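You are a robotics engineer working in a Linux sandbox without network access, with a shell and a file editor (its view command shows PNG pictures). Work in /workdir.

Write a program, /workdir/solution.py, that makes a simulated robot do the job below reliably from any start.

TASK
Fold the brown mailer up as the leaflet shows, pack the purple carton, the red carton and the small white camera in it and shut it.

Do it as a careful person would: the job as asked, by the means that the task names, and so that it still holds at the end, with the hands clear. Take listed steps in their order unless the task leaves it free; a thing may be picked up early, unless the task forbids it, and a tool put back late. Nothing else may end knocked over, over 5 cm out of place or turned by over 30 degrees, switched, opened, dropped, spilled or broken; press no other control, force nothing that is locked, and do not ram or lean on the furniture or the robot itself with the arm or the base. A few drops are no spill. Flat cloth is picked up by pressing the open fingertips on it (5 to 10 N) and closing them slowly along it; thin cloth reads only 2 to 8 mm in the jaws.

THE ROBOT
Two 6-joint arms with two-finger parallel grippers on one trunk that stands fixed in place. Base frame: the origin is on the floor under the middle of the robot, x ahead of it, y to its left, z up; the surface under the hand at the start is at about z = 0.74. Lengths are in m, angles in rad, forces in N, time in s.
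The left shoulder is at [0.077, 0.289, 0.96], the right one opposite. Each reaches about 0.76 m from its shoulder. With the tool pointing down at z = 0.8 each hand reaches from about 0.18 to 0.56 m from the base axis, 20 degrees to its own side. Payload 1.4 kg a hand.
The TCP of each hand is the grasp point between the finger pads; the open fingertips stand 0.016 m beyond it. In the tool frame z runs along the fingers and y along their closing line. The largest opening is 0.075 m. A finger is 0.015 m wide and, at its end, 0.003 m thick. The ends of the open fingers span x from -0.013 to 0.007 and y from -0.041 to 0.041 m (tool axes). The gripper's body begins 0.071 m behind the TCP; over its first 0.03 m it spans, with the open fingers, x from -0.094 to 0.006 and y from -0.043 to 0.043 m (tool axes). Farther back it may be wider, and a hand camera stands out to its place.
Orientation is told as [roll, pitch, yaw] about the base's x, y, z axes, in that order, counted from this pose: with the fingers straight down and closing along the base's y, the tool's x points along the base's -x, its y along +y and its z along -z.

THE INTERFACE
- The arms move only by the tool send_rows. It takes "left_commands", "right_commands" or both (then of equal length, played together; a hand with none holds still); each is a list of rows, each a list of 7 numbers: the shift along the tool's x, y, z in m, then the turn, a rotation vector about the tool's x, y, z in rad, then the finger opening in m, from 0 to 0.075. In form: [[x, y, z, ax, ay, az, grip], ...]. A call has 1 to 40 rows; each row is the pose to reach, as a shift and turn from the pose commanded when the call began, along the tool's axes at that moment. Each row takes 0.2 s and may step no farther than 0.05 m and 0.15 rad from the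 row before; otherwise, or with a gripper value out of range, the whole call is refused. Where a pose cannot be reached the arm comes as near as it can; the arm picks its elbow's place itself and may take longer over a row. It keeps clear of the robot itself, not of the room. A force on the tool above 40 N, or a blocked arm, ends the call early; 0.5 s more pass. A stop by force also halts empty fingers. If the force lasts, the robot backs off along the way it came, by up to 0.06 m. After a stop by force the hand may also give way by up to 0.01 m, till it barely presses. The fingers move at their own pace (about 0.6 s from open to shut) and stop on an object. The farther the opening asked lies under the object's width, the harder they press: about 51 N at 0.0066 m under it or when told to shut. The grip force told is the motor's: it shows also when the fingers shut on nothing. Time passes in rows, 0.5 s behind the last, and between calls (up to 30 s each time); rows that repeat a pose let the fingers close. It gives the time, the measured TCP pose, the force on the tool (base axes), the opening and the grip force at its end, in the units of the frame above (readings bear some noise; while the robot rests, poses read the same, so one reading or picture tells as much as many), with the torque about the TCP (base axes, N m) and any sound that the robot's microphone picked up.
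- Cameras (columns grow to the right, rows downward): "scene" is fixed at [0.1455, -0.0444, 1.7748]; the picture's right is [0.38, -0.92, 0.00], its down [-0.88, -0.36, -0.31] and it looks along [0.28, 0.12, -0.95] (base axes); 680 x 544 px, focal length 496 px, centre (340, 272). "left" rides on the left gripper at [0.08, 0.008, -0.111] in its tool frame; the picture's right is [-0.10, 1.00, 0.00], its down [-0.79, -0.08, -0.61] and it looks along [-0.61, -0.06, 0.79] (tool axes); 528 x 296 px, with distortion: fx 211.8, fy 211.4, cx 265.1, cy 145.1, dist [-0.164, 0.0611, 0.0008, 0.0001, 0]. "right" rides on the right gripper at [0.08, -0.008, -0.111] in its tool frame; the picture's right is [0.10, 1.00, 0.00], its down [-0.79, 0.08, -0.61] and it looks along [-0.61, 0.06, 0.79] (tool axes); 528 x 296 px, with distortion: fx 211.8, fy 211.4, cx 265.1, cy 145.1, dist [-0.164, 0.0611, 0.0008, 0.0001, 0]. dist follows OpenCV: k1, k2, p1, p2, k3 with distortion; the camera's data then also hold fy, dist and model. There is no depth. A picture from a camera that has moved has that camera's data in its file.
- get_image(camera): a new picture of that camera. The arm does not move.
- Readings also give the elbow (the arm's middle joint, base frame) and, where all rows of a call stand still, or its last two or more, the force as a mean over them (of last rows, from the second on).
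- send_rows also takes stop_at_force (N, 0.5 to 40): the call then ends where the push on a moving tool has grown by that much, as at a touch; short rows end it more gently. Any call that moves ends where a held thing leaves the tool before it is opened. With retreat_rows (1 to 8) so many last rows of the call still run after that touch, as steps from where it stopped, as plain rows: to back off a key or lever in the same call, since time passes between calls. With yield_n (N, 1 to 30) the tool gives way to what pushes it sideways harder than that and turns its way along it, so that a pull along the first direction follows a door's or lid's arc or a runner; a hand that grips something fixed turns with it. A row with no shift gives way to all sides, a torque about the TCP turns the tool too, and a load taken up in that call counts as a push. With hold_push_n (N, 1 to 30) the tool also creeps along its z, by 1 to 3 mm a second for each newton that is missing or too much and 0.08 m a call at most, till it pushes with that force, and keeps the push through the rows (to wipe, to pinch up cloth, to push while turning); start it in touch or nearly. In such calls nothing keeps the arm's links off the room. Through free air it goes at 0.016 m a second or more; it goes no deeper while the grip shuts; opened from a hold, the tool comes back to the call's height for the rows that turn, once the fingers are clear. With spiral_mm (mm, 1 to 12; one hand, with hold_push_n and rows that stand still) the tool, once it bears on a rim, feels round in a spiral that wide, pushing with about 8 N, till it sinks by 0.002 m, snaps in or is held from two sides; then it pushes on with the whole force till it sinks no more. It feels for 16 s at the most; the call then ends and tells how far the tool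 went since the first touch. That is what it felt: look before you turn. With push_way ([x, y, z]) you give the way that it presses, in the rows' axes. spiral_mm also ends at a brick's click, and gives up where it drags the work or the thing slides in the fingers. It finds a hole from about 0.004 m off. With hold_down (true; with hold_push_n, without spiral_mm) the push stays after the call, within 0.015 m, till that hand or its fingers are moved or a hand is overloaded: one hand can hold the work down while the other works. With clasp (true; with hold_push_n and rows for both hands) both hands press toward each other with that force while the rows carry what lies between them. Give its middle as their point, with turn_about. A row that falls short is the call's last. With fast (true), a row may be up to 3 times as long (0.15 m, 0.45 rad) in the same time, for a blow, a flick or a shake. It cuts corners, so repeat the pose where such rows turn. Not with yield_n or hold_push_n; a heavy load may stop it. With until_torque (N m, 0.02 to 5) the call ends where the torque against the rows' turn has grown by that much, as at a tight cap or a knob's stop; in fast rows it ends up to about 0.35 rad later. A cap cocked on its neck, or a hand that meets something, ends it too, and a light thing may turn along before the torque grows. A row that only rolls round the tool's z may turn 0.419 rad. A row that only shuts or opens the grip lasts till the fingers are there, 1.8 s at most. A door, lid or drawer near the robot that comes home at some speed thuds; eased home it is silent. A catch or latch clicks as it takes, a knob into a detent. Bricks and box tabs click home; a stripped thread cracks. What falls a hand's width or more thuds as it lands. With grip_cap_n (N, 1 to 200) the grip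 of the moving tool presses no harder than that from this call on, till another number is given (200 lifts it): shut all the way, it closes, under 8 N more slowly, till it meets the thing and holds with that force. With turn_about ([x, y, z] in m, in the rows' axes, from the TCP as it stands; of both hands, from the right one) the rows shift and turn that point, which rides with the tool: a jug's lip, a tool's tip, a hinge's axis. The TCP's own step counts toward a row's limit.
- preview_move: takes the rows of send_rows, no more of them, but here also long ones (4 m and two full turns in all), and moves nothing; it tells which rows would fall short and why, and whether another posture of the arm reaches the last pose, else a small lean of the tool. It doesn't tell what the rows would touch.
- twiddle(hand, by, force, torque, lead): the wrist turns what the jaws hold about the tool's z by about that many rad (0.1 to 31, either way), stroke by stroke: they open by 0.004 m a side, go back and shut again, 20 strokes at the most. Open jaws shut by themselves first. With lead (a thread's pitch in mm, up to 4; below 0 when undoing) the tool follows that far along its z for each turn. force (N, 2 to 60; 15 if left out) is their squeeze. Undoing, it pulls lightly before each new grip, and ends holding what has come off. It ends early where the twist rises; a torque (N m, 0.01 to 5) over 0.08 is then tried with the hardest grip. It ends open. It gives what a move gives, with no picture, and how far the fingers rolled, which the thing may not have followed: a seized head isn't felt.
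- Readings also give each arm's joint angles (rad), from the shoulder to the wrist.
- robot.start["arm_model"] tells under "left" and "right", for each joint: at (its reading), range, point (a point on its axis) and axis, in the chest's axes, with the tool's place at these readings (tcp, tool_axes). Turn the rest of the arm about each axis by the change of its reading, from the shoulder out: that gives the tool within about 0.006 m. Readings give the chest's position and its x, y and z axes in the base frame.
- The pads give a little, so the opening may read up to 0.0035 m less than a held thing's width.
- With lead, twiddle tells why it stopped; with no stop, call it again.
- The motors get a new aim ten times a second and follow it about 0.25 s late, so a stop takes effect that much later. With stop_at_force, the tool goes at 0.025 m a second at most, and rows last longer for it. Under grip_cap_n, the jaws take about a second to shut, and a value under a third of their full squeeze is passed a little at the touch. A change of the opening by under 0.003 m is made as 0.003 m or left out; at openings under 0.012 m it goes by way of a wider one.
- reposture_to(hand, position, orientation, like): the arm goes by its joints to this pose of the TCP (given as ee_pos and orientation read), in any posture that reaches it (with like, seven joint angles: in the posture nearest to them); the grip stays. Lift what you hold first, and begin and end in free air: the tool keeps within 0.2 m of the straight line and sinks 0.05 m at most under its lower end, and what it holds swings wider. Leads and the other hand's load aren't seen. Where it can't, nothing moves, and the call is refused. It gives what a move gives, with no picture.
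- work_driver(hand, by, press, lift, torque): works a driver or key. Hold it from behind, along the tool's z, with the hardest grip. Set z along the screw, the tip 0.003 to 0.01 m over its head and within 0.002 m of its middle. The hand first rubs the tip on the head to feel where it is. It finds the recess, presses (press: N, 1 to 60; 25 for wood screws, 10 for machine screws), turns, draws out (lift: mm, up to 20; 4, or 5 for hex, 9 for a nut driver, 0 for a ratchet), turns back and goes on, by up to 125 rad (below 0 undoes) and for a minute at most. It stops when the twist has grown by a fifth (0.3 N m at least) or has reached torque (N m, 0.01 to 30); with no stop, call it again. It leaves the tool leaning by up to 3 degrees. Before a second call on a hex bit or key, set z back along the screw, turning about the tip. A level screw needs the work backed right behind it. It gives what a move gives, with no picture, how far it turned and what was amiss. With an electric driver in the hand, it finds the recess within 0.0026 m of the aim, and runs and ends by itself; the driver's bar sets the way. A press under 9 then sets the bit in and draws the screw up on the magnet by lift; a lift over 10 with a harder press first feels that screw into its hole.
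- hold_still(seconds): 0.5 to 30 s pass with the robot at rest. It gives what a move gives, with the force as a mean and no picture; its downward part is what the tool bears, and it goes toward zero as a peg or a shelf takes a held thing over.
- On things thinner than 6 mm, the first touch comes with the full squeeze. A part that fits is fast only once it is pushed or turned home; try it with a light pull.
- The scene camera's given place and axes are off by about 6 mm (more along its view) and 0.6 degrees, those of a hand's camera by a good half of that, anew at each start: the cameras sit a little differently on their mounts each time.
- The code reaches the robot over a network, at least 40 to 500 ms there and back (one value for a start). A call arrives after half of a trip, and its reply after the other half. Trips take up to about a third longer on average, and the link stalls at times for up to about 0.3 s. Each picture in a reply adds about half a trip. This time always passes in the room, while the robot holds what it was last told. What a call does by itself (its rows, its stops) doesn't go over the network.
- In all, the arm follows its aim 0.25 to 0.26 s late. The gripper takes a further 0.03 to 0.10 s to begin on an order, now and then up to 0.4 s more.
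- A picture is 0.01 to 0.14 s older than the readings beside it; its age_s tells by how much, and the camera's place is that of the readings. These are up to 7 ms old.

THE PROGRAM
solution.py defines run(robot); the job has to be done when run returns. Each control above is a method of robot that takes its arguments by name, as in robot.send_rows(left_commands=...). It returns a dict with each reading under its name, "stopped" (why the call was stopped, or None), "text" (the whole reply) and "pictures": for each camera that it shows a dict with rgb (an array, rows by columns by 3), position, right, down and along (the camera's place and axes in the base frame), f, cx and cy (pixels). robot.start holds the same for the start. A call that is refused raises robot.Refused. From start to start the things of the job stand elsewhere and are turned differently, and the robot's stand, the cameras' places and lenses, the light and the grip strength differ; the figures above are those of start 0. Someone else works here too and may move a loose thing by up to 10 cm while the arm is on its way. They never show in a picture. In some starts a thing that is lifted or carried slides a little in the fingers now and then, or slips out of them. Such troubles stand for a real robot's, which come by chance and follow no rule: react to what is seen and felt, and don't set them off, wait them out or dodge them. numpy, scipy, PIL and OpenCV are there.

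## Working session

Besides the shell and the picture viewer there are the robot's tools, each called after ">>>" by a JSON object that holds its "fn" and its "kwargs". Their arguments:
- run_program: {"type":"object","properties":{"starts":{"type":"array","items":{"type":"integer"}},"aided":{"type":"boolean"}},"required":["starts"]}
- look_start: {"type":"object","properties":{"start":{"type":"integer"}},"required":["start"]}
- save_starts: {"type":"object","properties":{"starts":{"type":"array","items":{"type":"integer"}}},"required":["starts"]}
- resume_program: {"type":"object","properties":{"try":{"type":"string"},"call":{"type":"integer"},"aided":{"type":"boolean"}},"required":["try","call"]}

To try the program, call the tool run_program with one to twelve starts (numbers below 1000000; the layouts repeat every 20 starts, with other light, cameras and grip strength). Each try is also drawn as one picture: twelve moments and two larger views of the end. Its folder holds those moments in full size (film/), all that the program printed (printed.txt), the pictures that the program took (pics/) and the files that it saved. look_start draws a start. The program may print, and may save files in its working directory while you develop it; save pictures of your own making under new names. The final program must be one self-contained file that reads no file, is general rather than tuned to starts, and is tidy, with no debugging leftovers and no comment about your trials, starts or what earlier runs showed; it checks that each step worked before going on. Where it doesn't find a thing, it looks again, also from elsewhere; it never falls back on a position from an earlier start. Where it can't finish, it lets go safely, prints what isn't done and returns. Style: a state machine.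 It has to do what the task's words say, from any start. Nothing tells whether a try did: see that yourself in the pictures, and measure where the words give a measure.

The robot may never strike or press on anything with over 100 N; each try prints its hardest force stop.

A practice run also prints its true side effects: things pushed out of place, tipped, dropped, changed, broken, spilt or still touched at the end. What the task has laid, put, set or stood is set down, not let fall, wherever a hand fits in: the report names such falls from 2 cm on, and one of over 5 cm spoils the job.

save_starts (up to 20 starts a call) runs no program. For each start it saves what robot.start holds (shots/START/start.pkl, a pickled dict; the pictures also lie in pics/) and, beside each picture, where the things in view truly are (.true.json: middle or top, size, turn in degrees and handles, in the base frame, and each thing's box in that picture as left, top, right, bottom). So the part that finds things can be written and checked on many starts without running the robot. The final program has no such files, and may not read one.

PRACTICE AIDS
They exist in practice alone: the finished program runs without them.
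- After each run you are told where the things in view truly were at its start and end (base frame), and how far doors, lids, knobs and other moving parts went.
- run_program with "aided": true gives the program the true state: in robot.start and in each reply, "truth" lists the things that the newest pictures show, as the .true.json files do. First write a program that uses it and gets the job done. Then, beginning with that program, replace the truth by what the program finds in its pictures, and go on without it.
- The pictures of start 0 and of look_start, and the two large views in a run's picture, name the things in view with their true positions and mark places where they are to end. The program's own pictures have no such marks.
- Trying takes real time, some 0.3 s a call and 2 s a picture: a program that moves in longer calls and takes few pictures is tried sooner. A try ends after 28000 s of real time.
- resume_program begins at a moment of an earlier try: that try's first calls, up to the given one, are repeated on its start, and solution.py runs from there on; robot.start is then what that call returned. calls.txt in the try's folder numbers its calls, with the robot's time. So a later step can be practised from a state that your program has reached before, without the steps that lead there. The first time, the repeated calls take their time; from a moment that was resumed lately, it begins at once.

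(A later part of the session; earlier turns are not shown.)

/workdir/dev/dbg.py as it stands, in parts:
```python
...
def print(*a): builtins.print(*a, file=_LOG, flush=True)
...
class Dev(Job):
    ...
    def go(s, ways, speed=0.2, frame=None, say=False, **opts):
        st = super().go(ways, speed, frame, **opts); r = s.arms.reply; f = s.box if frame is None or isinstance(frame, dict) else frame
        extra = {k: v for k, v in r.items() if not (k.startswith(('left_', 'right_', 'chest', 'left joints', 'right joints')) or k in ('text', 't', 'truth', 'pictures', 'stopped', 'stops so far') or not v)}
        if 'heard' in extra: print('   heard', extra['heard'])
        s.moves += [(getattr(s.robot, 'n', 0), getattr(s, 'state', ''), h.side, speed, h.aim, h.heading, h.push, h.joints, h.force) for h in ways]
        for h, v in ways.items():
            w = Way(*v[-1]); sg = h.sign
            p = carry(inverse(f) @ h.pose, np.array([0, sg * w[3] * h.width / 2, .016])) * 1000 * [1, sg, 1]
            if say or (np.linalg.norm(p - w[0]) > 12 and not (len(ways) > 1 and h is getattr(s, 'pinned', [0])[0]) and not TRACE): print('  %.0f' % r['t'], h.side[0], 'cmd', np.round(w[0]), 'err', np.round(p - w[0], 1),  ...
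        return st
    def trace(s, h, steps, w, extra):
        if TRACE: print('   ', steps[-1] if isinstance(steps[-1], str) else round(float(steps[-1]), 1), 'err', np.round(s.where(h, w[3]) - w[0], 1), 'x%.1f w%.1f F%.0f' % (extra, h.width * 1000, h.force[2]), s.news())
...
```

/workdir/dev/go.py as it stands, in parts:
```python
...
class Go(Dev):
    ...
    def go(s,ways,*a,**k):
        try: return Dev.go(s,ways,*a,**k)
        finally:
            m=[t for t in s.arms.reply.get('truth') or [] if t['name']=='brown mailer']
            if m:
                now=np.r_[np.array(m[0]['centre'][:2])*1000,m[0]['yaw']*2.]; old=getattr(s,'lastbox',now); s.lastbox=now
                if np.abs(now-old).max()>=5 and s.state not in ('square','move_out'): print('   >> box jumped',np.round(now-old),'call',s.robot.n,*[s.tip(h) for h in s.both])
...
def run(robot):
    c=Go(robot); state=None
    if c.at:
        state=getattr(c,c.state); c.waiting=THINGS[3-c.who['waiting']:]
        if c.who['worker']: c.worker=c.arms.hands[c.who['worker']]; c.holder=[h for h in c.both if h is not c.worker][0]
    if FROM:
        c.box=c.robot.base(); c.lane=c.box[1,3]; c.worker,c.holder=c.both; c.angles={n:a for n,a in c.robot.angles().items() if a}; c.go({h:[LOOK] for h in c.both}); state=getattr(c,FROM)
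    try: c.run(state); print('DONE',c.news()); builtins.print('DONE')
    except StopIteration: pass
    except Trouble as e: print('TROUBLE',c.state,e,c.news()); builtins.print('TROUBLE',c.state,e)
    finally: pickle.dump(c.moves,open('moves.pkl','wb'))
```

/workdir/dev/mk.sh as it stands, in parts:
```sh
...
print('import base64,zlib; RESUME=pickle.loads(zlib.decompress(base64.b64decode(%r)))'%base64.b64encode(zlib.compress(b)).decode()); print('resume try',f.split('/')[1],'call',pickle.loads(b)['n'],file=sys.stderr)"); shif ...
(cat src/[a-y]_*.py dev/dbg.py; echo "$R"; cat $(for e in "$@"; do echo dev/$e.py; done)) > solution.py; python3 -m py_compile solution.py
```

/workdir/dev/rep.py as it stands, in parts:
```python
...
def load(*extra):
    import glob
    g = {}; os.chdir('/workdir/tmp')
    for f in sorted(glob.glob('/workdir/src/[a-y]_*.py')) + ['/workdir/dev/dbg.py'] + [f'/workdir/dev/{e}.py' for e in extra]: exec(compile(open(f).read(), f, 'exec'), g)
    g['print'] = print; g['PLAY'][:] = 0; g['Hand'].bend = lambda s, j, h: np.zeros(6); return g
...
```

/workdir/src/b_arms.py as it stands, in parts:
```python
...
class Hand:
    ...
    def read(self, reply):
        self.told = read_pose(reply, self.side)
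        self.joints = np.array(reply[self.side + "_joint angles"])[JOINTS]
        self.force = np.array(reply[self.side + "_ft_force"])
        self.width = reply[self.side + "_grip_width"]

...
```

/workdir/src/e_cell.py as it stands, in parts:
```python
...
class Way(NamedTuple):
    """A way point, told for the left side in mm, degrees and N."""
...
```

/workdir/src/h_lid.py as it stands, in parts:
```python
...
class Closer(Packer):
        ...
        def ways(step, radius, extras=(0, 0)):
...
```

>>> {"fn": "run_program", "kwargs": {"starts": [1,12,15,6,9,4], "aided": true}}

```text
start 1: the program ran to its end; ended at 343 s after 196 calls; force stops 0; side effects: mailer left back ear is still touched; picture: runs/067_start1/film.png
truly, at the start (base frame, m): brown mailer middle [0.402, 0.128, 0.741], turned -86.0 degrees; purple carton middle [0.52, -0.095, 0.748], turned -90.0 degrees; brown mailer inside top [0.406, 0.128, 0.743], turned -86.0 degrees; red carton middle [0.621, -0.086, 0.748], turned -74.0 degrees; small white camera middle [0.539, 0.371, 0.754], turned -100.0 degrees; brown mailer left front ear middle [0.297, 0.248, 0.741], turned to -0.0 degrees (shut 90.0, open 0.0); brown mailer left outer wall middle [0.392, 0.267, 0.741], turned to 0.0 degrees (shut 90.0, open 0.0); brown mailer front wall middle [0.306, 0.121, 0.741], turned to 0.0 degrees (shut 90.0, open 0.0); brown mailer left wall top middle [0.389, 0.305, 0.741], turned to 0.0 degrees (shut 90.0, open 0.0); folded red t-shirt middle [0.353, -0.258, 0.771], turned -89.0 degrees; brown mailer left inner wall middle [0.386, 0.344, 0.741], turned to 0.0 degrees (shut 90.0, open 0.0); brown mailer left back ear middle [0.488, 0.262, 0.741], turned to 0.0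 degrees (shut 90.0, open 0.0); folded yellow t-shirt middle [0.351, -0.255, 0.75], turned -91.0 degrees; brown mailer back wall middle [0.499, 0.135, 0.741], turned to -0.0 degrees (shut 90.0, open 0.0); travel bottle middle [0.495, -0.286, 0.782], turned -90.0 degrees; brown mailer right front ear middle [0.316, -0.006, 0.741], turned to -0.0 degrees (shut 90.0, open 0.0)
truly, at the end (base frame, m): brown mailer middle [0.378, 0.128, 0.742], turned -98.0 degrees; purple carton middle [0.52, -0.095, 0.748], turned -90.0 degrees; brown mailer inside top [0.382, 0.128, 0.743], turned -98.0 degrees; red carton middle [0.621, -0.086, 0.748], turned -74.0 degrees; small white camera middle [0.539, 0.371, 0.754], turned -100.0 degrees; brown mailer left back ear middle [0.45, 0.22, 0.785], turned to 87.4 degrees (shut 90.0, open 0.0); brown mailer left outer wall middle [0.397, 0.266, 0.742], turned to 0.0 degrees (shut 90.0, open 0.0); brown mailer left front ear middle [0.352, 0.232, 0.78], turned to 91.6 degrees (shut 90.0, open 0.0); brown mailer left lid wing middle [0.53, 0.227, 0.848], turned to 0.2 degrees (shut 90.0, open 0.0); brown mailer left wall top middle [0.402, 0.304, 0.742], turned to 0.1 degrees (shut 90.0, open 0.0); brown mailer back wall middle [0.46, 0.117, 0.771], turned to 54.6 degrees (shut 90.0, open 0.0); brown mailer right front ear middle [0.326, 0.035, 0.78], turned to 92.1 degrees (shut 90.0, open 0.0); brown mailer left inner wall middle [0.407, 0.341, 0.75], turned to 14.2 degrees (shut 90.0, open 0.0); brown mailer lid middle [0.514, 0.11, 0.848], turned to -0.1 degrees (shut 90.0, open 0.0); brown mailer front wall middle [0.311, 0.137, 0.776], turned to 80.6 degrees (shut 90.0, open 0.0); brown mailer right outer wall middle [0.36,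 -0.01, 0.742], turned to 0.0 degrees (shut 90.0, open 0.0)
truly, parts that move: brown mailer left front ear turns from 90 (shut) to 0 (open) degrees: -0 at the start, -16.3 to 163.2 on the way, 91.6 at the end; brown mailer left outer wall turns from 90 (shut) to 0 (open) degrees: 0 at the start, 0 to 0.2 on the way, 0 at the end; brown mailer front wall turns from 90 (shut) to 0 (open) degrees: 0 at the start, 0 to 142.5 on the way, 80.6 at the end; brown mailer left wall top turns from 90 (shut) to 0 (open) degrees: 0 at the start, -0.5 to 0.3 on the way, 0.1 at the end; brown mailer left inner wall turns from 90 (shut) to 0 (open) degrees: 0 at the start, 0 to 35.9 on the way, 14.2 at the end; brown mailer left back ear turns from 90 (shut) to 0 (open) degrees: 0 at the start, 0 to 172 on the way, 87.4 at the end; brown mailer back wall turns from 90 (shut) to 0 (open) degrees: -0 at the start, -0 to 60.6 on the way, 54.6 at the end; brown mailer right front ear turns from 90 (shut) to 0 (open) degrees: -0 at the start, -16.3 to 165.2 on the way, 92.1 at the end
TROUBLE back_wall the back wall has slipped out of the fingers

start 12: the program crashed; ended at 23 s after 19 calls; force stops 0; side effects: mailer back is still touched; picture: runs/067_start12/film.png
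truly, at the start (base frame, m): brown mailer middle [0.276, 0.034, 0.741], turned -101.0 degrees; purple carton middle [0.47, -0.195, 0.748], turned -90.0 degrees; brown mailer inside top [0.28, 0.034, 0.743], turned -101.0 degrees; red carton middle [0.577, -0.168, 0.748], turned -112.0 degrees; small white camera middle [0.454, 0.241, 0.754], turned -90.0 degrees; brown mailer left wall top middle [0.31, 0.209, 0.741], turned to 0.0 degrees (shut 90.0, open 0.0); brown mailer left outer wall middle [0.303, 0.171, 0.741], turned to 0.0 degrees (shut 90.0, open 0.0); brown mailer left inner wall middle [0.317, 0.246, 0.741], turned to 0.0 degrees (shut 90.0, open 0.0); brown mailer left back ear middle [0.394, 0.141, 0.741], turned to 0.0 degrees (shut 90.0, open 0.0); folded red t-shirt middle [0.303, -0.358, 0.771], turned -89.0 degrees; travel bottle middle [0.445, -0.386, 0.782], turned -90.0 degrees; folded yellow t-shirt middle [0.301, -0.355, 0.75], turned -91.0 degrees; brown mailer left lid wing middle [0.488, 0.113, 0.741], turned to 0.0 degrees (shut 90.0, open 0.0); brown mailer back wall middle [0.371, 0.016, 0.741], turned to -0.0 degrees (shut 90.0, open 0.0); travel bottle middle [0.503, -0.386, 0.782], turned -65.0 degrees; travel bottle middle [0.445, -0.328, 0.782], turned -65.0 degrees
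truly, at the end (base frame, m): brown mailer middle [0.383, 0.021, 0.742], turned -104.0 degrees; purple carton middle [0.471, -0.208, 0.748], turned -89.0 degrees; brown mailer inside top [0.387, 0.02, 0.743], turned -104.0 degrees; red carton middle [0.608, -0.182, 0.748], turned -124.0 degrees; small white camera middle [0.526, 0.233, 0.754], turned -102.0 degrees; brown mailer left back ear middle [0.507, 0.122, 0.742], turned to 0.5 degrees (shut 90.0, open 0.0); brown mailer right back ear middle [0.445, -0.126, 0.742], turned to 0.2 degrees (shut 90.0, open 0.0); brown mailer back wall middle [0.477, -0.002, 0.741], turned to 0.0 degrees (shut 90.0, open 0.0); brown mailer left outer wall middle [0.417, 0.156, 0.742], turned to 0.0 degrees (shut 90.0, open 0.0); brown mailer right outer wall middle [0.35, -0.114, 0.741], turned to 0.0 degrees (shut 90.0, open 0.0); brown mailer left lid wing middle [0.599, 0.09, 0.742], turned to 0.2 degrees (shut 90.0, open 0.0); brown mailer left wall top middle [0.426, 0.194, 0.742], turned to 0.0 degrees (shut 90.0, open 0.0); brown mailer right lid wing middle [0.541, -0.14, 0.742], turned to 0.1 degrees (shut 90.0, open 0.0); brown mailer right wall top middle [0.34, -0.151, 0.741], turned to -0.0 degrees (shut 90.0, open 0.0); brown mailer lid middle [0.57, -0.025, 0.742], turned to 0.0 degrees (shut 90.0, open 0.0); brown mailer left inner wall middle [0.436, 0.231, 0.742], turned to 0.0 degrees (shut 90.0, open 0.0)
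truly, parts that move: brown mailer left wall top turns from 90 (shut) to 0 (open) degrees: 0 at the start, 0 to 0 on the way, 0 at the end; brown mailer left outer wall turns from 90 (shut) to 0 (open) degrees: 0 at the start, 0 to 0 on the way, 0 at the end; brown mailer left inner wall turns from 90 (shut) to 0 (open) degrees: 0 at the start, 0 to 0 on the way, 0 at the end; brown mailer left back ear turns from 90 (shut) to 0 (open) degrees: 0 at the start, 0 to 0.5 on the way, 0.5 at the end; brown mailer left lid wing turns from 90 (shut) to 0 (open) degrees: 0 at the start, 0 to 0.2 on the way, 0.2 at the end; brown mailer back wall turns from 90 (shut) to 0 (open) degrees: -0 at the start, -0 to -0 on the way, 0 at the end; brown mailer right back ear turns from 90 (shut) to 0 (open) degrees: 0 at the start, 0 to 0.2 on the way, 0.2 at the end; brown mailer right outer wall turns from 90 (shut) to 0 (open) degrees: 0 at the start, 0 to 0 on the way, 0 at the end
Traceback (most recent call last):
  File "solution.py", line 1686, in run
    try: c.run(state); print('DONE',c.news()); builtins.print('DONE')
         ~~~~~^^^^^^^
  File "solution.py", line 1512, in run
    state = state()
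  File "solution.py", line 1337, in square
    self.slide([turned, target])
    ~~~~~~~~~~^^^^^^^^^^^^^^^^^^
  File "solution.py", line 841, in slide
    self.go({hand: [touch._replace(push=touch.push + drag)] for hand, drag in zip(self.both, drags)}, 0.08, frame)
    ~~~~~~~^^^^^^^^^^^^^^^^^^^^^^^^^^^^^^^^^^^^^^^^^^^^^^^^^^^^^^^^^^^^^^^^^^^^^^^^^^^^^^^^^^^^^^^^^^^^^^^^^^^^^^^
  File "solution.py", line 1623, in go
    try: return Dev.go(s,ways,*a,**k)
                ~~~~~~^^^^^^^^^^^^^^^
  File "solution.py", line 1584, in go
    if say or (np.linalg.norm(p - w[0]) > 12 and not (len(ways) > 1 and h is getattr(s, 'pinned', [0])[0]) and not TRACE): print('  %.0f' % r['t'], h.side[0], 'cmd', np.round(w[0]), 'err', np.round(p - w[0], 1), 'F', np.round(f[:3, :3].T @ h.force * [1, sg, 1], 1), 'w %.1f' % (h.width * 1000))
                                                                             ~~~~~~~~~~~~~~~~~~~~~~~~~^^^
TypeError: 'NoneType' object is not subscriptable

start 15: the program crashed; ended at 17 s after 17 calls; force stops 0; side effects: mailer is still touched; mailer back is still touched; picture: runs/067_start15/film.png
truly, at the start (base frame, m): brown mailer middle [0.322, 0.05, 0.741], turned -83.0 degrees; purple carton middle [0.524, -0.128, 0.748], turned -77.0 degrees; brown mailer inside top [0.326, 0.051, 0.743], turned -83.0 degrees; red carton middle [0.654, -0.136, 0.748], turned -81.0 degrees; small white camera middle [0.489, 0.3, 0.754], turned -80.0 degrees; brown mailer right inner wall middle [0.348, -0.164, 0.741], turned to 0.0 degrees (shut 90.0, open 0.0); brown mailer right wall top middle [0.344, -0.126, 0.741], turned to 0.0 degrees (shut 90.0, open 0.0); brown mailer left outer wall middle [0.306, 0.189, 0.741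], turned to 0.0 degrees (shut 90.0, open 0.0); brown mailer left back ear middle [0.402, 0.189, 0.741], turned to 0.0 degrees (shut 90.0, open 0.0); brown mailer left wall top middle [0.301, 0.227, 0.741], turned to 0.0 degrees (shut 90.0, open 0.0); brown mailer right outer wall middle [0.339, -0.088, 0.741], turned to 0.0 degrees (shut 90.0, open 0.0); travel bottle middle [0.495, -0.22, 0.782], turned -115.0 degrees; brown mailer left inner wall middle [0.297, 0.265, 0.741], turned to 0.0 degrees (shut 90.0, open 0.0); folded red t-shirt middle [0.353, -0.308, 0.771], turned -89.0 degrees; brown mailer right back ear middle [0.433, -0.065, 0.741], turned to 0.0 degrees (shut 90.0, open 0.0); folded yellow t-shirt middle [0.351, -0.305, 0.75], turned -91.0 degrees
truly, at the end (base frame, m): brown mailer middle [0.379, 0.067, 0.742], turned -87.0 degrees; purple carton middle [0.524, -0.128, 0.748], turned -77.0 degrees; brown mailer inside top [0.383, 0.067, 0.743], turned -87.0 degrees; red carton middle [0.654, -0.136, 0.748], turned -81.0 degrees; small white camera middle [0.489, 0.3, 0.754], turned -80.0 degrees; brown mailer left back ear middle [0.468, 0.199, 0.742], turned to 0.1 degrees (shut 90.0, open 0.0); brown mailer right back ear middle [0.481, -0.056, 0.742], turned to 0.1 degrees (shut 90.0, open 0.0); brown mailer right outer wall middle [0.386, -0.072, 0.742], turned to 0.1 degrees (shut 90.0, open 0.0); brown mailer left outer wall middle [0.372, 0.206, 0.742], turned to 0.0 degrees (shut 90.0, open 0.0); brown mailer back wall middle [0.476, 0.072, 0.741], turned to 0.0 degrees (shut 90.0, open 0.0); brown mailer left wall top middle [0.37, 0.244, 0.742], turned to 0.0 degrees (shut 90.0, open 0.0); brown mailer right wall top middle [0.388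, -0.111, 0.742], turned to -0.0 degrees (shut 90.0, open 0.0); brown mailer left lid wing middle [0.566, 0.195, 0.742], turned to 0.0 degrees (shut 90.0, open 0.0); brown mailer right lid wing middle [0.578, -0.042, 0.742], turned to 0.0 degrees (shut 90.0, open 0.0); brown mailer left inner wall middle [0.368, 0.283, 0.742], turned to 0.0 degrees (shut 90.0, open 0.0); brown mailer right inner wall middle [0.39, -0.149, 0.742], turned to -0.0 degrees (shut 90.0, open 0.0)
truly, parts that move: brown mailer right inner wall turns from 90 (shut) to 0 (open) degrees: 0 at the start, 0 to 0 on the way, -0 at the end; brown mailer right wall top turns from 90 (shut) to 0 (open) degrees: 0 at the start, 0 to 0 on the way, -0 at the end; brown mailer left outer wall turns from 90 (shut) to 0 (open) degrees: 0 at the start, 0 to 0 on the way, 0 at the end; brown mailer left back ear turns from 90 (shut) to 0 (open) degrees: 0 at the start, 0 to 0.1 on the way, 0.1 at the end; brown mailer left wall top turns from 90 (shut) to 0 (open) degrees: 0 at the start, 0 to 0 on the way, 0 at the end; brown mailer right outer wall turns from 90 (shut) to 0 (open) degrees: 0 at the start, 0 to 0.1 on the way, 0.1 at the end; brown mailer left inner wall turns from 90 (shut) to 0 (open) degrees: 0 at the start, 0 to 0 on the way, 0 at the end; brown mailer right back ear turns from 90 (shut) to 0 (open) degrees: 0 at the start, 0 to 0.1 on the way, 0.1 at the end
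Traceback (most recent call last):
  File "solution.py", line 1686, in run
    try: c.run(state); print('DONE',c.news()); builtins.print('DONE')
         ~~~~~^^^^^^^
  File "solution.py", line 1512, in run
    state = state()
  File "solution.py", line 1337, in square
    self.slide([turned, target])
    ~~~~~~~~~~^^^^^^^^^^^^^^^^^^
  File "solution.py", line 841, in slide
    self.go({hand: [touch._replace(push=touch.push + drag)] for hand, drag in zip(self.both, drags)}, 0.08, frame)
    ~~~~~~~^^^^^^^^^^^^^^^^^^^^^^^^^^^^^^^^^^^^^^^^^^^^^^^^^^^^^^^^^^^^^^^^^^^^^^^^^^^^^^^^^^^^^^^^^^^^^^^^^^^^^^^
  File "solution.py", line 1623, in go
    try: return Dev.go(s,ways,*a,**k)
                ~~~~~~^^^^^^^^^^^^^^^
  File "solution.py", line 1584, in go
    if say or (np.linalg.norm(p - w[0]) > 12 and not (len(ways) > 1 and h is getattr(s, 'pinned', [0])[0]) and not TRACE): print('  %.0f' % r['t'], h.side[0], 'cmd', np.round(w[0]), 'err', np.round(p - w[0], 1), 'F', np.round(f[:3, :3].T @ h.force * [1, sg, 1], 1), 'w %.1f' % (h.width * 1000))
                                                                             ~~~~~~~~~~~~~~~~~~~~~~~~~^^^
TypeError: 'NoneType' object is not subscriptable

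start 6: the program crashed; ended at 16 s after 16 calls; force stops 0; side effects: mailer is still touched; mailer back is still touched; picture: runs/067_start6/film.png
truly, at the start (base frame, m): brown mailer middle [0.33, -0.051, 0.741], turned -88.0 degrees; purple carton middle [0.459, -0.269, 0.748], turned -81.0 degrees; brown mailer inside top [0.334, -0.051, 0.743], turned -88.0 degrees; red carton middle [0.619, -0.279, 0.748], turned -95.0 degrees; small white camera middle [0.496, 0.179, 0.754], turned -86.0 degrees; brown mailer left front ear middle [0.231, 0.073, 0.741], turned to -0.0 degrees (shut 90.0, open 0.0); brown mailer left outer wall middle [0.326, 0.087, 0.741], turned to 0.0 degrees (shut 90.0, open 0.0); brown mailer left wall top middle [0.325, 0.126, 0.741], turned to 0.0 degrees (shut 90.0, open 0.0); brown mailer right wall top middle [0.336, -0.229, 0.741], turned to 0.0 degrees (shut 90.0, open 0.0); brown mailer right inner wall middle [0.337, -0.267, 0.741], turned to 0.0 degrees (shut 90.0, open 0.0); brown mailer left inner wall middle [0.324, 0.165, 0.741], turned to 0.0 degrees (shut 90.0, open 0.0); brown mailer right outer wall middle [0.334, -0.19, 0.741], turned to 0.0 degrees (shut 90.0, open 0.0); brown mailer front wall middle [0.234, -0.054, 0.741], turned to 0.0 degrees (shut 90.0, open 0.0); brown mailer right front ear middle [0.238, -0.182, 0.741], turned to -0.0 degrees (shut 90.0, open 0.0); brown mailer left back ear middle [0.422, 0.079, 0.741], turned to 0.0 degrees (shut 90.0, open 0.0); travel bottle middle [0.445, -0.37, 0.782], turned -115.0 degrees
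truly, at the end (base frame, m): brown mailer middle [0.33, -0.076, 0.742], turned -92.0 degrees; purple carton middle [0.459, -0.269, 0.748], turned -81.0 degrees; brown mailer inside top [0.334, -0.077, 0.743], turned -92.0 degrees; red carton middle [0.619, -0.279, 0.748], turned -95.0 degrees; small white camera middle [0.496, 0.179, 0.754], turned -86.0 degrees; brown mailer right back ear middle [0.421, -0.208, 0.742], turned to 0.0 degrees (shut 90.0, open 0.0); brown mailer left back ear middle [0.431, 0.047, 0.742], turned to 0.0 degrees (shut 90.0, open 0.0); brown mailer back wall middle [0.428, -0.081, 0.741], turned to 0.0 degrees (shut 90.0, open 0.0); brown mailer right outer wall middle [0.325, -0.215, 0.742], turned to 0.0 degrees (shut 90.0, open 0.0); brown mailer left outer wall middle [0.336, 0.062, 0.742], turned to 0.0 degrees (shut 90.0, open 0.0); brown mailer right wall top middle [0.323, -0.254, 0.742], turned to 0.0 degrees (shut 90.0, open 0.0); brown mailer left wall top middle [0.338, 0.101, 0.742], turned to -0.0 degrees (shut 90.0, open 0.0); brown mailer left lid wing middle [0.528, 0.034, 0.742], turned to 0.0 degrees (shut 90.0, open 0.0); brown mailer right inner wall middle [0.321, -0.292, 0.742], turned to 0.0 degrees (shut 90.0, open 0.0); brown mailer lid middle [0.523, -0.085, 0.741], turned to 0.0 degrees (shut 90.0, open 0.0); brown mailer right lid wing middle [0.518, -0.203, 0.742], turned to 0.0 degrees (shut 90.0, open 0.0)
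truly, parts that move: brown mailer left front ear turns from 90 (shut) to 0 (open) degrees: -0 at the start, -0 to -0 on the way, -0 at the end; brown mailer left outer wall turns from 90 (shut) to 0 (open) degrees: 0 at the start, 0 to 0 on the way, 0 at the end; brown mailer left wall top turns from 90 (shut) to 0 (open) degrees: 0 at the start, 0 to 0 on the way, -0 at the end; brown mailer right wall top turns from 90 (shut) to 0 (open) degrees: 0 at the start, 0 to 0 on the way, 0 at the end; brown mailer right inner wall turns from 90 (shut) to 0 (open) degrees: 0 at the start, 0 to 0 on the way, 0 at the end; brown mailer left inner wall turns from 90 (shut) to 0 (open) degrees: 0 at the start, 0 to 0 on the way, -0 at the end; brown mailer right outer wall turns from 90 (shut) to 0 (open) degrees: 0 at the start, 0 to 0 on the way, 0 at the end; brown mailer front wall turns from 90 (shut) to 0 (open) degrees: 0 at the start, 0 to 0 on the way, 0 at the end
Traceback (most recent call last):
  File "solution.py", line 1686, in run
    try: c.run(state); print('DONE',c.news()); builtins.print('DONE')
         ~~~~~^^^^^^^
  File "solution.py", line 1512, in run
    state = state()
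  File "solution.py", line 1337, in square
    self.slide([turned, target])
    ~~~~~~~~~~^^^^^^^^^^^^^^^^^^
  File "solution.py", line 841, in slide
    self.go({hand: [touch._replace(push=touch.push + drag)] for hand, drag in zip(self.both, drags)}, 0.08, frame)
    ~~~~~~~^^^^^^^^^^^^^^^^^^^^^^^^^^^^^^^^^^^^^^^^^^^^^^^^^^^^^^^^^^^^^^^^^^^^^^^^^^^^^^^^^^^^^^^^^^^^^^^^^^^^^^^
  File "solution.py", line 1623, in go
    try: return Dev.go(s,ways,*a,**k)
                ~~~~~~^^^^^^^^^^^^^^^
  File "solution.py", line 1584, in go
    if say or (np.linalg.norm(p - w[0]) > 12 and not (len(ways) > 1 and h is getattr(s, 'pinned', [0])[0]) and not TRACE): print('  %.0f' % r['t'], h.side[0], 'cmd', np.round(w[0]), 'err', np.round(p - w[0], 1), 'F', np.round(f[:3, :3].T @ h.force * [1, sg, 1], 1), 'w %.1f' % (h.width * 1000))
                                                                             ~~~~~~~~~~~~~~~~~~~~~~~~~^^^
TypeError: 'NoneType' object is not subscriptable

start 9: the program ran to its end; ended at 464 s after 236 calls; force stops 0; side effects: mailer is still touched; mailer left front ear is still touched; mailer left back ear is still touched; mailer left side is still touched; mailer lid is still touched; picture: runs/067_start9/film.png
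truly, at the start (base frame, m): brown mailer middle [0.437, -0.04, 0.741], turned -84.0 degrees; purple carton middle [0.578, -0.237, 0.748], turned -86.0 degrees; brown mailer inside top [0.441, -0.039, 0.743], turned -84.0 degrees; red carton middle [0.672, -0.231, 0.748], turned -88.0 degrees; small white camera middle [0.602, 0.203, 0.754], turned -58.0 degrees; brown mailer right front ear middle [0.356, -0.177, 0.741], turned to -0.0 degrees (shut 90.0, open 0.0); brown mailer left front ear middle [0.329, 0.077, 0.741], turned to -0.0 degrees (shut 90.0, open 0.0); brown mailer right outer wall middle [0.452, -0.178, 0.741], turned to 0.0 degrees (shut 90.0, open 0.0); brown mailer right wall top middle [0.456, -0.216, 0.741], turned to 0.0 degrees (shut 90.0, open 0.0); brown mailer left wall top middle [0.418, 0.137, 0.741], turned to 0.0 degrees (shut 90.0, open 0.0); brown mailer left outer wall middle [0.423, 0.099, 0.741], turned to 0.0 degrees (shut 90.0, open 0.0); brown mailer left inner wall middle [0.414, 0.175, 0.741], turned to 0.0 degrees (shut 90.0, open 0.0); brown mailer right inner wall middle [0.46, -0.254, 0.741], turned to 0.0 degrees (shut 90.0, open 0.0); brown mailer front wall middle [0.341, -0.05, 0.741], turned to 0.0 degrees (shut 90.0, open 0.0); folded red t-shirt middle [0.403, -0.408, 0.771], turned -89.0 degrees; folded yellow t-shirt middle [0.401, -0.405, 0.75], turned -91.0 degrees
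truly, at the end (base frame, m): brown mailer middle [0.403, -0.034, 0.743], turned -86.0 degrees; purple carton middle [0.578, -0.237, 0.748], turned -86.0 degrees; brown mailer inside top [0.407, -0.034, 0.744], turned -86.0 degrees; red carton middle [0.672, -0.231, 0.748], turned -88.0 degrees; small white camera middle [0.602, 0.203, 0.754], turned -58.0 degrees; brown mailer left front ear middle [0.36, 0.065, 0.778], turned to 88.9 degrees (shut 90.0, open 0.0); brown mailer left outer wall middle [0.394, 0.105, 0.742], turned to 0.8 degrees (shut 90.0, open 0.0); brown mailer left back ear middle [0.429, 0.069, 0.775], turned to 88.7 degrees (shut 90.0, open 0.0); brown mailer left wall top middle [0.392, 0.144, 0.742], turned to 0.0 degrees (shut 90.0, open 0.0); brown mailer left inner wall middle [0.389, 0.181, 0.748], turned to 10.7 degrees (shut 90.0, open 0.0); brown mailer front wall middle [0.339, -0.037, 0.778], turned to 85.6 degrees (shut 90.0, open 0.0); brown mailer right lid wing middle [0.469, -0.147, 0.876], turned to -1.3 degrees (shut 90.0, open 0.0); brown mailer right front ear middle [0.372, -0.134, 0.78], turned to 92.3 degrees (shut 90.0, open 0.0); brown mailer back wall middle [0.463, -0.03, 0.779], turned to 91.8 degrees (shut 90.0, open 0.0); brown mailer left lid wing middle [0.454, 0.09, 0.872], turned to 0.1 degrees (shut 90.0, open 0.0); brown mailer right back ear middle [0.442, -0.127, 0.778], turned to 99.6 degrees (shut 90.0, open 0.0)
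truly, parts that move: brown mailer right front ear turns from 90 (shut) to 0 (open) degrees: -0 at the start, -7.9 to 164 on the way, 92.3 at the end; brown mailer left front ear turns from 90 (shut) to 0 (open) degrees: -0 at the start, -7.9 to 164.7 on the way, 88.9 at the end; brown mailer right outer wall turns from 90 (shut) to 0 (open) degrees: 0 at the start, -0.1 to 0.2 on the way, -0.1 at the end; brown mailer right wall top turns from 90 (shut) to 0 (open) degrees: 0 at the start, -0.8 to 0.3 on the way, 0.1 at the end; brown mailer left wall top turns from 90 (shut) to 0 (open) degrees: 0 at the start, -2.6 to 0.2 on the way, 0 at the end; brown mailer left outer wall turns from 90 (shut) to 0 (open) degrees: 0 at the start, 0 to 1.4 on the way, 0.8 at the end; brown mailer left inner wall turns from 90 (shut) to 0 (open) degrees: 0 at the start, 0 to 30.2 on the way, 10.7 at the end; brown mailer right inner wall turns from 90 (shut) to 0 (open) degrees: 0 at the start, 0 to 36.6 on the way, 14.5 at the end
TROUBLE clamp the front and back walls do not stay upright

start 4: the program crashed; ended at 19 s after 22 calls; force stops 1, the hardest at 40 N; side effects: mailer back is still touched; picture: runs/067_start4/film.png
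truly, at the start (base frame, m): brown mailer middle [0.253, 0.078, 0.741], turned -94.0 degrees; purple carton middle [0.454, -0.128, 0.748], turned -73.0 degrees; brown mailer inside top [0.257, 0.078, 0.743], turned -94.0 degrees; red carton middle [0.616, -0.132, 0.748], turned -89.0 degrees; small white camera middle [0.466, 0.305, 0.754], turned -89.0 degrees; brown mailer left back ear middle [0.357, 0.199, 0.741], turned to 0.0 degrees (shut 90.0, open 0.0); brown mailer right back ear middle [0.339, -0.056, 0.741], turned to 0.0 degrees (shut 90.0, open 0.0); brown mailer left outer wall middle [0.262, 0.217, 0.741], turned to 0.0 degrees (shut 90.0, open 0.0); brown mailer right wall top middle [0.24, -0.099, 0.741], turned to 0.0 degrees (shut 90.0, open 0.0); brown mailer right outer wall middle [0.243, -0.06, 0.741], turned to 0.0 degrees (shut 90.0, open 0.0); brown mailer left wall top middle [0.265, 0.256, 0.741], turned to 0.0 degrees (shut 90.0, open 0.0); brown mailer right inner wall middle [0.238, -0.137, 0.741], turned to 0.0 degrees (shut 90.0, open 0.0); brown mailer left inner wall middle [0.268, 0.294, 0.741], turned to 0.0 degrees (shut 90.0, open 0.0); brown mailer left lid wing middle [0.453, 0.183, 0.741], turned to 0.0 degrees (shut 90.0, open 0.0); brown mailer right lid wing middle [0.437, -0.053, 0.741], turned to 0.0 degrees (shut 90.0, open 0.0); travel bottle middle [0.445, -0.22, 0.782], turned -115.0 degrees
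truly, at the end (base frame, m): brown mailer middle [0.385, 0.07, 0.742], turned -93.0 degrees; purple carton middle [0.474, -0.133, 0.748], turned -80.0 degrees; brown mailer inside top [0.389, 0.07, 0.743], turned -93.0 degrees; red carton middle [0.616, -0.132, 0.748], turned -89.0 degrees; small white camera middle [0.486, 0.304, 0.754], turned -91.0 degrees; brown mailer right back ear middle [0.473, -0.063, 0.742], turned to 0.2 degrees (shut 90.0, open 0.0); brown mailer left back ear middle [0.488, 0.192, 0.742], turned to 0.1 degrees (shut 90.0, open 0.0); brown mailer back wall middle [0.482, 0.065, 0.741], turned to 0.0 degrees (shut 90.0, open 0.0); brown mailer right outer wall middle [0.377, -0.068, 0.742], turned to 0.0 degrees (shut 90.0, open 0.0); brown mailer left outer wall middle [0.393, 0.209, 0.742], turned to 0.0 degrees (shut 90.0, open 0.0); brown mailer left lid wing middle [0.584, 0.178, 0.742], turned to 0.1 degrees (shut 90.0, open 0.0); brown mailer right wall top middle [0.374, -0.107, 0.742], turned to -0.0 degrees (shut 90.0, open 0.0); brown mailer right lid wing middle [0.57, -0.059, 0.742], turned to 0.1 degrees (shut 90.0, open 0.0); brown mailer left wall top middle [0.395, 0.248, 0.742], turned to -0.0 degrees (shut 90.0, open 0.0); brown mailer lid middle [0.577, 0.059, 0.742], turned to 0.0 degrees (shut 90.0, open 0.0); brown mailer right inner wall middle [0.372, -0.145, 0.742], turned to 0.0 degrees (shut 90.0, open 0.0)
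truly, parts that move: brown mailer left back ear turns from 90 (shut) to 0 (open) degrees: 0 at the start, 0 to 0.1 on the way, 0.1 at the end; brown mailer right back ear turns from 90 (shut) to 0 (open) degrees: 0 at the start, 0 to 0.2 on the way, 0.2 at the end; brown mailer left outer wall turns from 90 (shut) to 0 (open) degrees: 0 at the start, 0 to 0.1 on the way, 0 at the end; brown mailer right wall top turns from 90 (shut) to 0 (open) degrees: 0 at the start, 0 to 0 on the way, -0 at the end; brown mailer right outer wall turns from 90 (shut) to 0 (open) degrees: 0 at the start, 0 to 0 on the way, 0 at the end; brown mailer left wall top turns from 90 (shut) to 0 (open) degrees: 0 at the start, 0 to 0 on the way, -0 at the end; brown mailer right inner wall turns from 90 (shut) to 0 (open) degrees: 0 at the start, 0 to 0 on the way, 0 at the end; brown mailer left inner wall turns from 90 (shut) to 0 (open) degrees: 0 at the start, 0 to 0 on the way, -0 at the end
Traceback (most recent call last):
  File "solution.py", line 1686, in run
    try: c.run(state); print('DONE',c.news()); builtins.print('DONE')
         ~~~~~^^^^^^^
  File "solution.py", line 1512, in run
    state = state()
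  File "solution.py", line 1337, in square
    self.slide([turned, target])
    ~~~~~~~~~~^^^^^^^^^^^^^^^^^^
  File "solution.py", line 841, in slide
    self.go({hand: [touch._replace(push=touch.push + drag)] for hand, drag in zip(self.both, drags)}, 0.08, frame)
    ~~~~~~~^^^^^^^^^^^^^^^^^^^^^^^^^^^^^^^^^^^^^^^^^^^^^^^^^^^^^^^^^^^^^^^^^^^^^^^^^^^^^^^^^^^^^^^^^^^^^^^^^^^^^^^
  File "solution.py", line 1623, in go
    try: return Dev.go(s,ways,*a,**k)
                ~~~~~~^^^^^^^^^^^^^^^
  File "solution.py", line 1584, in go
    if say or (np.linalg.norm(p - w[0]) > 12 and not (len(ways) > 1 and h is getattr(s, 'pinned', [0])[0]) and not TRACE): print('  %.0f' % r['t'], h.side[0], 'cmd', np.round(w[0]), 'err', np.round(p - w[0], 1), 'F', np.round(f[:3, :3].T @ h.force * [1, sg, 1], 1), 'w %.1f' % (h.width * 1000))
                                                                             ~~~~~~~~~~~~~~~~~~~~~~~~~^^^
TypeError: 'NoneType' object is not subscriptable
```

```bash
cd /workdir && python3 - <<'EOF'
f='dev/dbg.py'; s=open(f).read()
a=s.index("        for h, v in ways.items():\n            w = Way(*v[-1])"); b=s.index("        return st\n    def trace")
s=s[:a]+s[b:]; open(f,'w').write(s)
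f='dev/go.py'; s=open(f).read()
s=s.replace("    finally: pickle.dump","    except Exception: import traceback; print('TROUBLE',traceback.format_exc()); builtins.print('BUG',traceback.format_exc()[-150:])\n    finally: pickle.dump"); open(f,'w').write(s)
EOF
grep -v sight runs/067_start1/out.txt | cut -c1-150 | grep -vE '^ +[0-9.]+ err .* F-?[0-9]+ *$' | sed -n '1,200p' | awk '/^CK|>>|see|\*\*/ || f {print} /CK back_wall/{f=1}'; echo; sed -n '/CK back_wall/,$p' runs/067_start9/out.txt | cut -c1-170; grep -h '\*\*' runs/067_start4/out.txt | cut -c1-150
```

```text
CK locate_ 0 t=0
CK square_ 8 t=7
CK square_1 18 t=20
CK survey_ 21 t=21
CK crease_side_l 42 t=48
  see left {'left inner': 14} linner=14
CK front_wall_l 57 t=83
  see left {'front': 80} front=80 lFE=-4 rFE=-4
CK front_ear_l 85 t=144
  see left {'left front ear': 92} front=81 lFE=92
CK make_room_l 95 t=169
CK back_ear_l 97 t=171
  see left {'left back ear': 99} lBE=99
CK change_hands_l 118 t=199
  see right {} lBE=114
CK crease_side_r 124 t=209
  see right {'right inner': 15} lBE=115 rinner=15
CK front_ear_r 139 t=244
   ** STOP stopped in row 5 (left hand): the held thing left the tool; the commanded pose is now the measured one
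  see right {'right front ear': 92} front=81 rFE=92
CK make_room_r 150 t=271
CK back_ear_r 154 t=274
  see right {'right back ear': 99} 
CK back_wall_r 175 t=302
  see left {} rBE=99 lBE=99
    gripped err [-0.7  0.9 -3.9] x0.0 w2.6 F2 lBE=91
    20.0 err [  4.4   0.5 -10.2] x1.3 w2.4 F-6 lBE=90 back=12
    50.0 err [-0.7  3.4 -7.1] x1.2 w2.8 F0 back=39 box=0.397,0.116,-86.0
    78.0 err [8.9 0.5 3. ] x2.6 w4.0 F6 lBE=82 back=54
    96.0 err [13.4  0.7 12.5] x4.9 w4.2 F22 lBE=79 back=61
    pressed err [25.9 -0.1 14.1] x0.0 w5.0 F18 lBE=80 back=54
   >> box jumped [-17.  11. -22.] call 191 [ 44.5 106.5  55.8] [-12.2 111.3 120.2]
  see right {'back': 55} lBE=87 back=55 box=0.378,0.128,-98.0
TROUBLE back_wall the back wall has slipped out of the fingers 

CK back_wall_l 200 t=390
  see right {} lBE=100 rBE=100
    gripped err [-4.  -0.1 -2.8] x0.0 w8.0 F-0 rBE=92
    20.0 err [-0.2 -0.8 -7.4] x0.5 w2.5 F-5 rBE=90 back=13
    50.0 err [-3.   2.  -6.7] x0.1 w2.8 F-2 back=39 box=0.396,-0.033,-88.0
    78.0 err [ 3.2 -1.   1.9] x0.7 w3.7 F2 rBE=82 back=57
    96.0 err [-19.    3.5 -10.2] x-0.8 w2.8 F5 rBE=75 back=92 rW=-3
    pressed err [-16.3   6.4  -9.9] x0.0 w2.8 F10 rBE=74
  see left {'back': 92} rW=-2
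CK clamp_l 221 t=436
    across err [-2.7 -0.7 -4. ] x0.0 w23.0 F1 
    down err [-3.3  6.3 -7.9] x0.0 w2.5 F3 lFE=88 lBE=88 rW=-1 box=0.397,-0.034,-89.0
    down err [-5.2  6.8 -5.1] x0.0 w3.2 F12 lFE=89 rBE=73
    down err [-5.5  7.2 -3.2] x0.0 w3.2 F16 
    hard err [-5.4  7.4 -3.2] x0.0 w2.3 F17 
   >> box jumped [5. 0. 4.] call 230 [-1.7 98.8  6. ] [  5.8 115.   42.5]
  see right {'front': 86, 'back': 92, 'right front ear': 92, 'right back ear': 100} lBE=89 front=86 rBE=100 box=0.403,-0.034,-86.0
TROUBLE clamp the front and back walls do not stay upright 
   ** STOP stopped in row 2 (right hand): the force on the tool passed its limit at 40 N (the readings are from after the
```

```bash
cd /workdir && for r in 064_start1 064_start15; do sed -n '/CK back_wall/,/see .*back/p' runs/$r/out.txt | cut -c1-140; done; grep -A7 'gripped err' runs/038*/out.txt | cut -c1-120 | tail -8; ls runs/067_start1/pics | tail -6; python3 - <<'EOF'
import cv2,glob,numpy as np
f=sorted(glob.glob('/workdir/runs/067_start1/film/*.png'))[-1]; a=cv2.imread(f)[60:360,150:570]; a=cv2.resize(a,None,fx=2,fy=2,interpolation=cv2.INTER_CUBIC)
b=np.vstack([cv2.imread(f) for f in sorted(glob.glob('/workdir/runs/067_start1/pics/*.png'))[-2:]])
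cv2.imwrite('/workdir/tmp/a.png',np.hstack([a[:592],b]))
EOF
```

```text
CK back_wall_l 178 t=307
    gripped err [-3.   0.6 -3.2] x0.0 w2.0 F1 lBE=91 rBE=99 box=0.394,0.129,-88.0
    20.0 err [ 1.   1.6 -9.1] x0.8 w2.8 F-6 lBE=90 back=13 box=0.393,0.129,-87.0
    50.0 err [-5.9  5.  -8.4] x-0.0 w2.8 F-3 back=42 box=0.39,0.13,-86.0
    78.0 err [ 0.5  1.3 -0.7] x-0.0 w4.0 F1 lBE=82 back=59
    96.0 err [1.  2.4 4.6] x0.6 w3.6 F13 lBE=78 back=75
    pressed err [-13.7   5.6 -10.8] x0.0 w2.8 F12 lBE=75 back=92 lW=-3
  see right {'back': 92} 
CK back_wall_l 215 t=325
   ** stopped in row 8 (right hand): the force on the tool passed its limit at 40 N (t {'stopped in row 8 (right hand)': 'the force on the t
    gripped err [-0.4 -0.9 -0.8] x0.0 w18.2 F0 lBE=116 router=1 front=92 rBE=86 box=0.378,0.105,-91.0
    20.0 err [-11.6   6.8  -5.3] x-1.1 w2.1 F-3 lBE=93 front=78 back=3 box=0.373,0.09,-90.0
    50.0 err [ -7.   13.3 -11.6] x-2.0 w2.6 F-4 lBE=95 back=15 box=0.364,0.091,-85.0
    78.0 err [ 7.5  9.  -0.3] x-1.0 w5.2 F-0 lBE=90 back=27
    96.0 err [17.3  3.5 12.1] x1.2 w6.5 F13 lBE=94 back=30
    pressed err [21.6  1.6 11.9] x0.0 w7.0 F14 lBE=97 back=27
  see right {'back': 26} lBE=92 back=26 rFE=85 box=0.338,0.106,-100.0
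    gripped err [-2.9 -0.  -3.9] x0.0 w2.7 rBE=90 box=0.387,0.0,-92.0
    20 err [ 1.7 -0.5 -7.7] x0.8 w2.7 back=13
    50 err [-2.2  2.2 -6.9] x0.5 w3.0 back=40 box=0.384,-0.001,-93.0
    78 err [3.8 0.8 1.7] x1.1 w3.6 rBE=83 back=59
    96 err [-17.5   4.3  -9.4] x-0.4 w2.7 rBE=75 back=92 rW=-2
    pressed err [-14.9   6.4  -9.3] x0.0 w2.7 
held*    box [0.384, -0.001, 0.742] -93.0 0 
CK back 203 t=271
216_left.json
216_left.png
229_right.json
229_right.png
231_right.json
231_right.png
```

View /workdir/tmp/a.png

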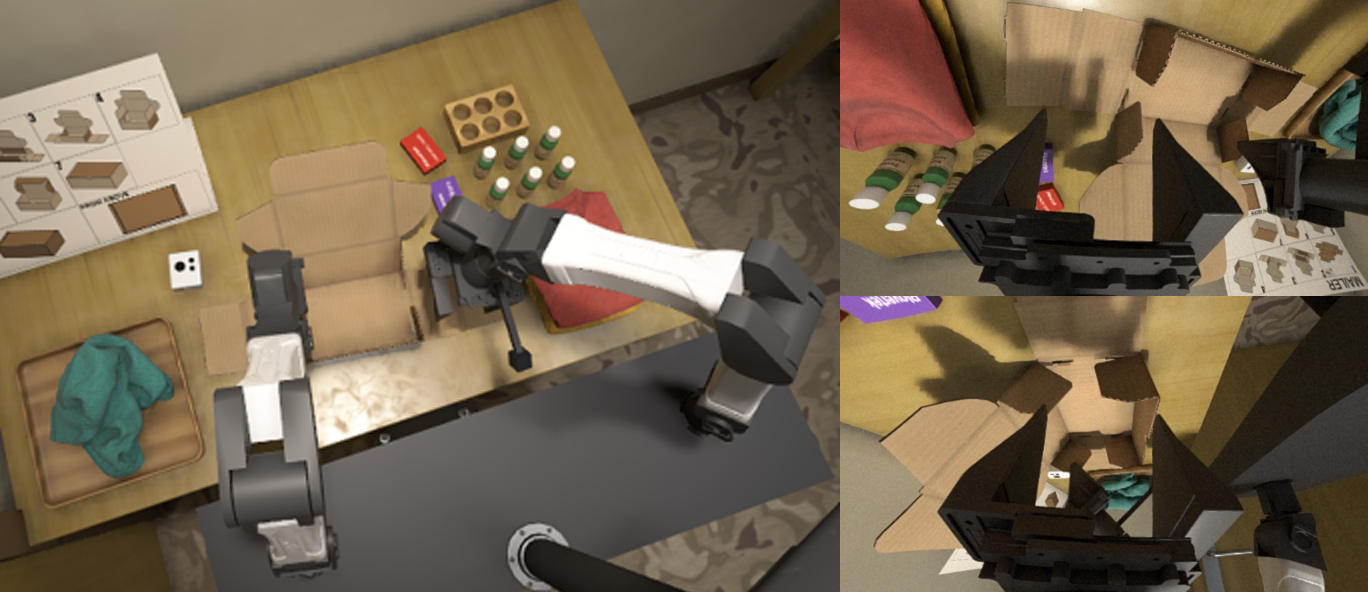

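```bash
cd /workdir && grep -A8 'gripped err' runs/036*/out.txt | cut -c1-120 | tail -9; grep -n -A16 'def raise_back_wall' runs/036*/solution.py | cut -c1-170 | tail -14; python3 - <<'EOF'
import pickle,numpy as np
np.set_printoptions(precision=1,suppress=True,linewidth=200)
for r in ('067_start1','067_start9'):
    M=pickle.load(open(f'runs/{r}/moves.pkl','rb'))
    for sp,name in (((0,.07),'slow'),((.07,.15),'mid'),((.15,1),'fast')):
        E=np.array([np.r_[(m[7]-m[4])*1000,m[5]] for m in M if sp[0]<m[3]<=sp[1] and not m[6].any()])
        print(r[-6:],name,len(E),'mean',E[:,:6].mean(0),'sd',E[:,:6].std(0),'along heading',(E[:,:6]*E[:,6:]).mean(0))
EOF
```

```text
    gripped err [-3.2 -1.4 -5.5] x0.0 w2.7 rBE=90 front=80 lFE=93 lBE=90 rFE=93 box [0.385, 0.002, 0.741] -92.0 t0
    20 err [  2.4  -1.4 -10.9] x1.1 w2.7 rBE=90 front=80 lFE=93 back=11 lBE=90 rFE=93 box [0.385, 0.002, 0.741] -92.0 t0
    50 err [-0.1  2.8 -8. ] x1.1 w2.7 rBE=90 front=80 lFE=93 back=35 lBE=90 rFE=93 box [0.381, 0.0, 0.741] -94.0 t0
    78 err [4.5 2.1 1. ] x1.8 w2.7 rBE=90 front=80 lFE=93 back=55 rFE=93 lBE=90 box [0.381, 0.0, 0.741] -94.0 t0
    96 err [-5.9  2.9  1.3] x1.3 w3.0 rBE=89 rFE=93 front=80 back=78 lFE=93 lBE=90 box [0.381, 0.0, 0.741] -94.0 t0
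back*    box [0.381, 0.0, 0.741] -94.0 0 rBE=88 back wall=86
    pressed err [-14.    6.3  -8.4] x0.0 w2.7 rBE=88 rFE=93 back=91 front=80 lBE=90 lFE=93 rlid wing=-2 lid=-2 box [0.38
held*    box [0.382, 0.0, 0.741] -94.0 0 
CK back 166 t=196
798-        def hold(angle, extra=0.0, opening=0):
799-            point = on_panel("left back ear", (112, 141), back=angle, left_back_ear=90)
800-            onward = np.cross(point - (61.5, point[1], CARD / 2), OUT)
801-            force = (resistance(angle, 200) + 60) / np.linalg.norm(onward) * (angle > 0) + extra
802-            slip = np.clip(angle - 45, 0, 50) / 50 * np.array([6, 0, -6])      # the ear pivots above the fingertips
803-            return Way(point + slip, (np.interp(angle, (0, 90), (10, 34)), 0, 0), opening, 0, force * unit(onward)), unit(onward)
804-
805-        self.go({hand: [hold(0, 0, 36)[0].up(70), hold(0, 0, 36)[0]]})
806-        self.work(hand, [hold(0)[0]], 0.1, grip_cap_n=GRIP, rest=2)
807-        self.trace(hand, ['gripped'], hold(0)[0], 0)
808-        self.drive(hand, hold, (8, 20, 35, 50, 65, 78, 88, 96))
809-        self.note("back*")
810-        return hold(96)[0]._replace(push=(1, 0, -9))
811-
start1 slow 8 mean [ 0.5 -6.7  1.5 14.  -2.6  2.9] sd [ 3.2 10.5  2.5  9.5  4.8  4. ] along heading [ 1.1 -6.7 -0.6 -5.9  3.3  3.6]
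start1 mid 6 mean [-0.8 -1.3  6.8 -7.2  0.2  0.8] sd [3.3 3.8 5.3 7.1 8.8 3.5] along heading [ 2.6  3.3 -1.8 -0.  -0.5  2.7]
start1 fast 85 mean [ 0.6 -0.4  4.1 -2.4  1.3  1.2] sd [2.9 4.  5.7 7.  4.9 6. ] along heading [0.3 1.  0.2 0.7 1.6 1.2]
start9 slow 9 mean [ 0.1 -2.2  0.4 11.  -2.5  1. ] sd [2.8 8.2 4.2 8.9 4.2 6. ] along heading [ 1.9 -2.2  1.8 -1.2  3.1  5.1]
start9 mid 11 mean [-1.   1.8  3.6  3.  -3.7  0.2] sd [ 2.9  3.5  6.3 18.   3.5  4.7] along heading [ 1.4 -0.1  0.3  5.5  1.5  3.8]
start9 fast 95 mean [-0.4  1.2  1.4 -1.   0.6  0.3] sd [2.4 4.2 5.3 4.9 3.7 6.2] along heading [0.7 1.2 0.5 1.2 0.6 2.1]
```

```bash
cd /workdir && python3 - <<'EOF'
import pickle,numpy as np,cv2
FR=np.array([0.005, 0.014, 0.010, 0.008, 0.008, 0.009])
im=np.full((4*200,4*330,3),255,np.uint8)
for i,(r,side) in enumerate([(r,s) for r in ('067_start1','067_start9') for s in ('left','right')]):
    M=[m for m in pickle.load(open(f'runs/{r}/moves.pkl','rb')) if m[2]==side and not m[6].any()]
    for c,j in enumerate((0,1,2,3)):
        q=np.array([m[7][j] for m in M]); lo,hi=q.min(),q.max(); o=np.array([c*330,i*200])
        for y in (-20,-10,0,10,20): cv2.line(im,tuple(o+(5,100-y*3)),tuple(o+(325,100-y*3)),(0,0,0) if y==0 else (210,210,210))
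        cv2.putText(im,f'{r[-6:]} {side} j{j+1} {lo:.1f}..{hi:.1f}',tuple(o+(5,12)),0,.4,(0,0,0))
        for m in M:
            lead=(FR[j]*m[5][j]+m[4][j]-m[7][j])*1000
            col=(0,0,255) if m[5][j]>.9 else (255,0,0) if m[5][j]<-.9 else (0,160,0)
            cv2.circle(im,tuple((o+(10+310*(m[7][j]-lo)/(hi-lo),100-np.clip(lead,-30,30)*3)).astype(int)),3,col,-1 if m[3]>.15 else 1)
cv2.imwrite('tmp/a.png',im)
EOF
```

```text
(no output)
```

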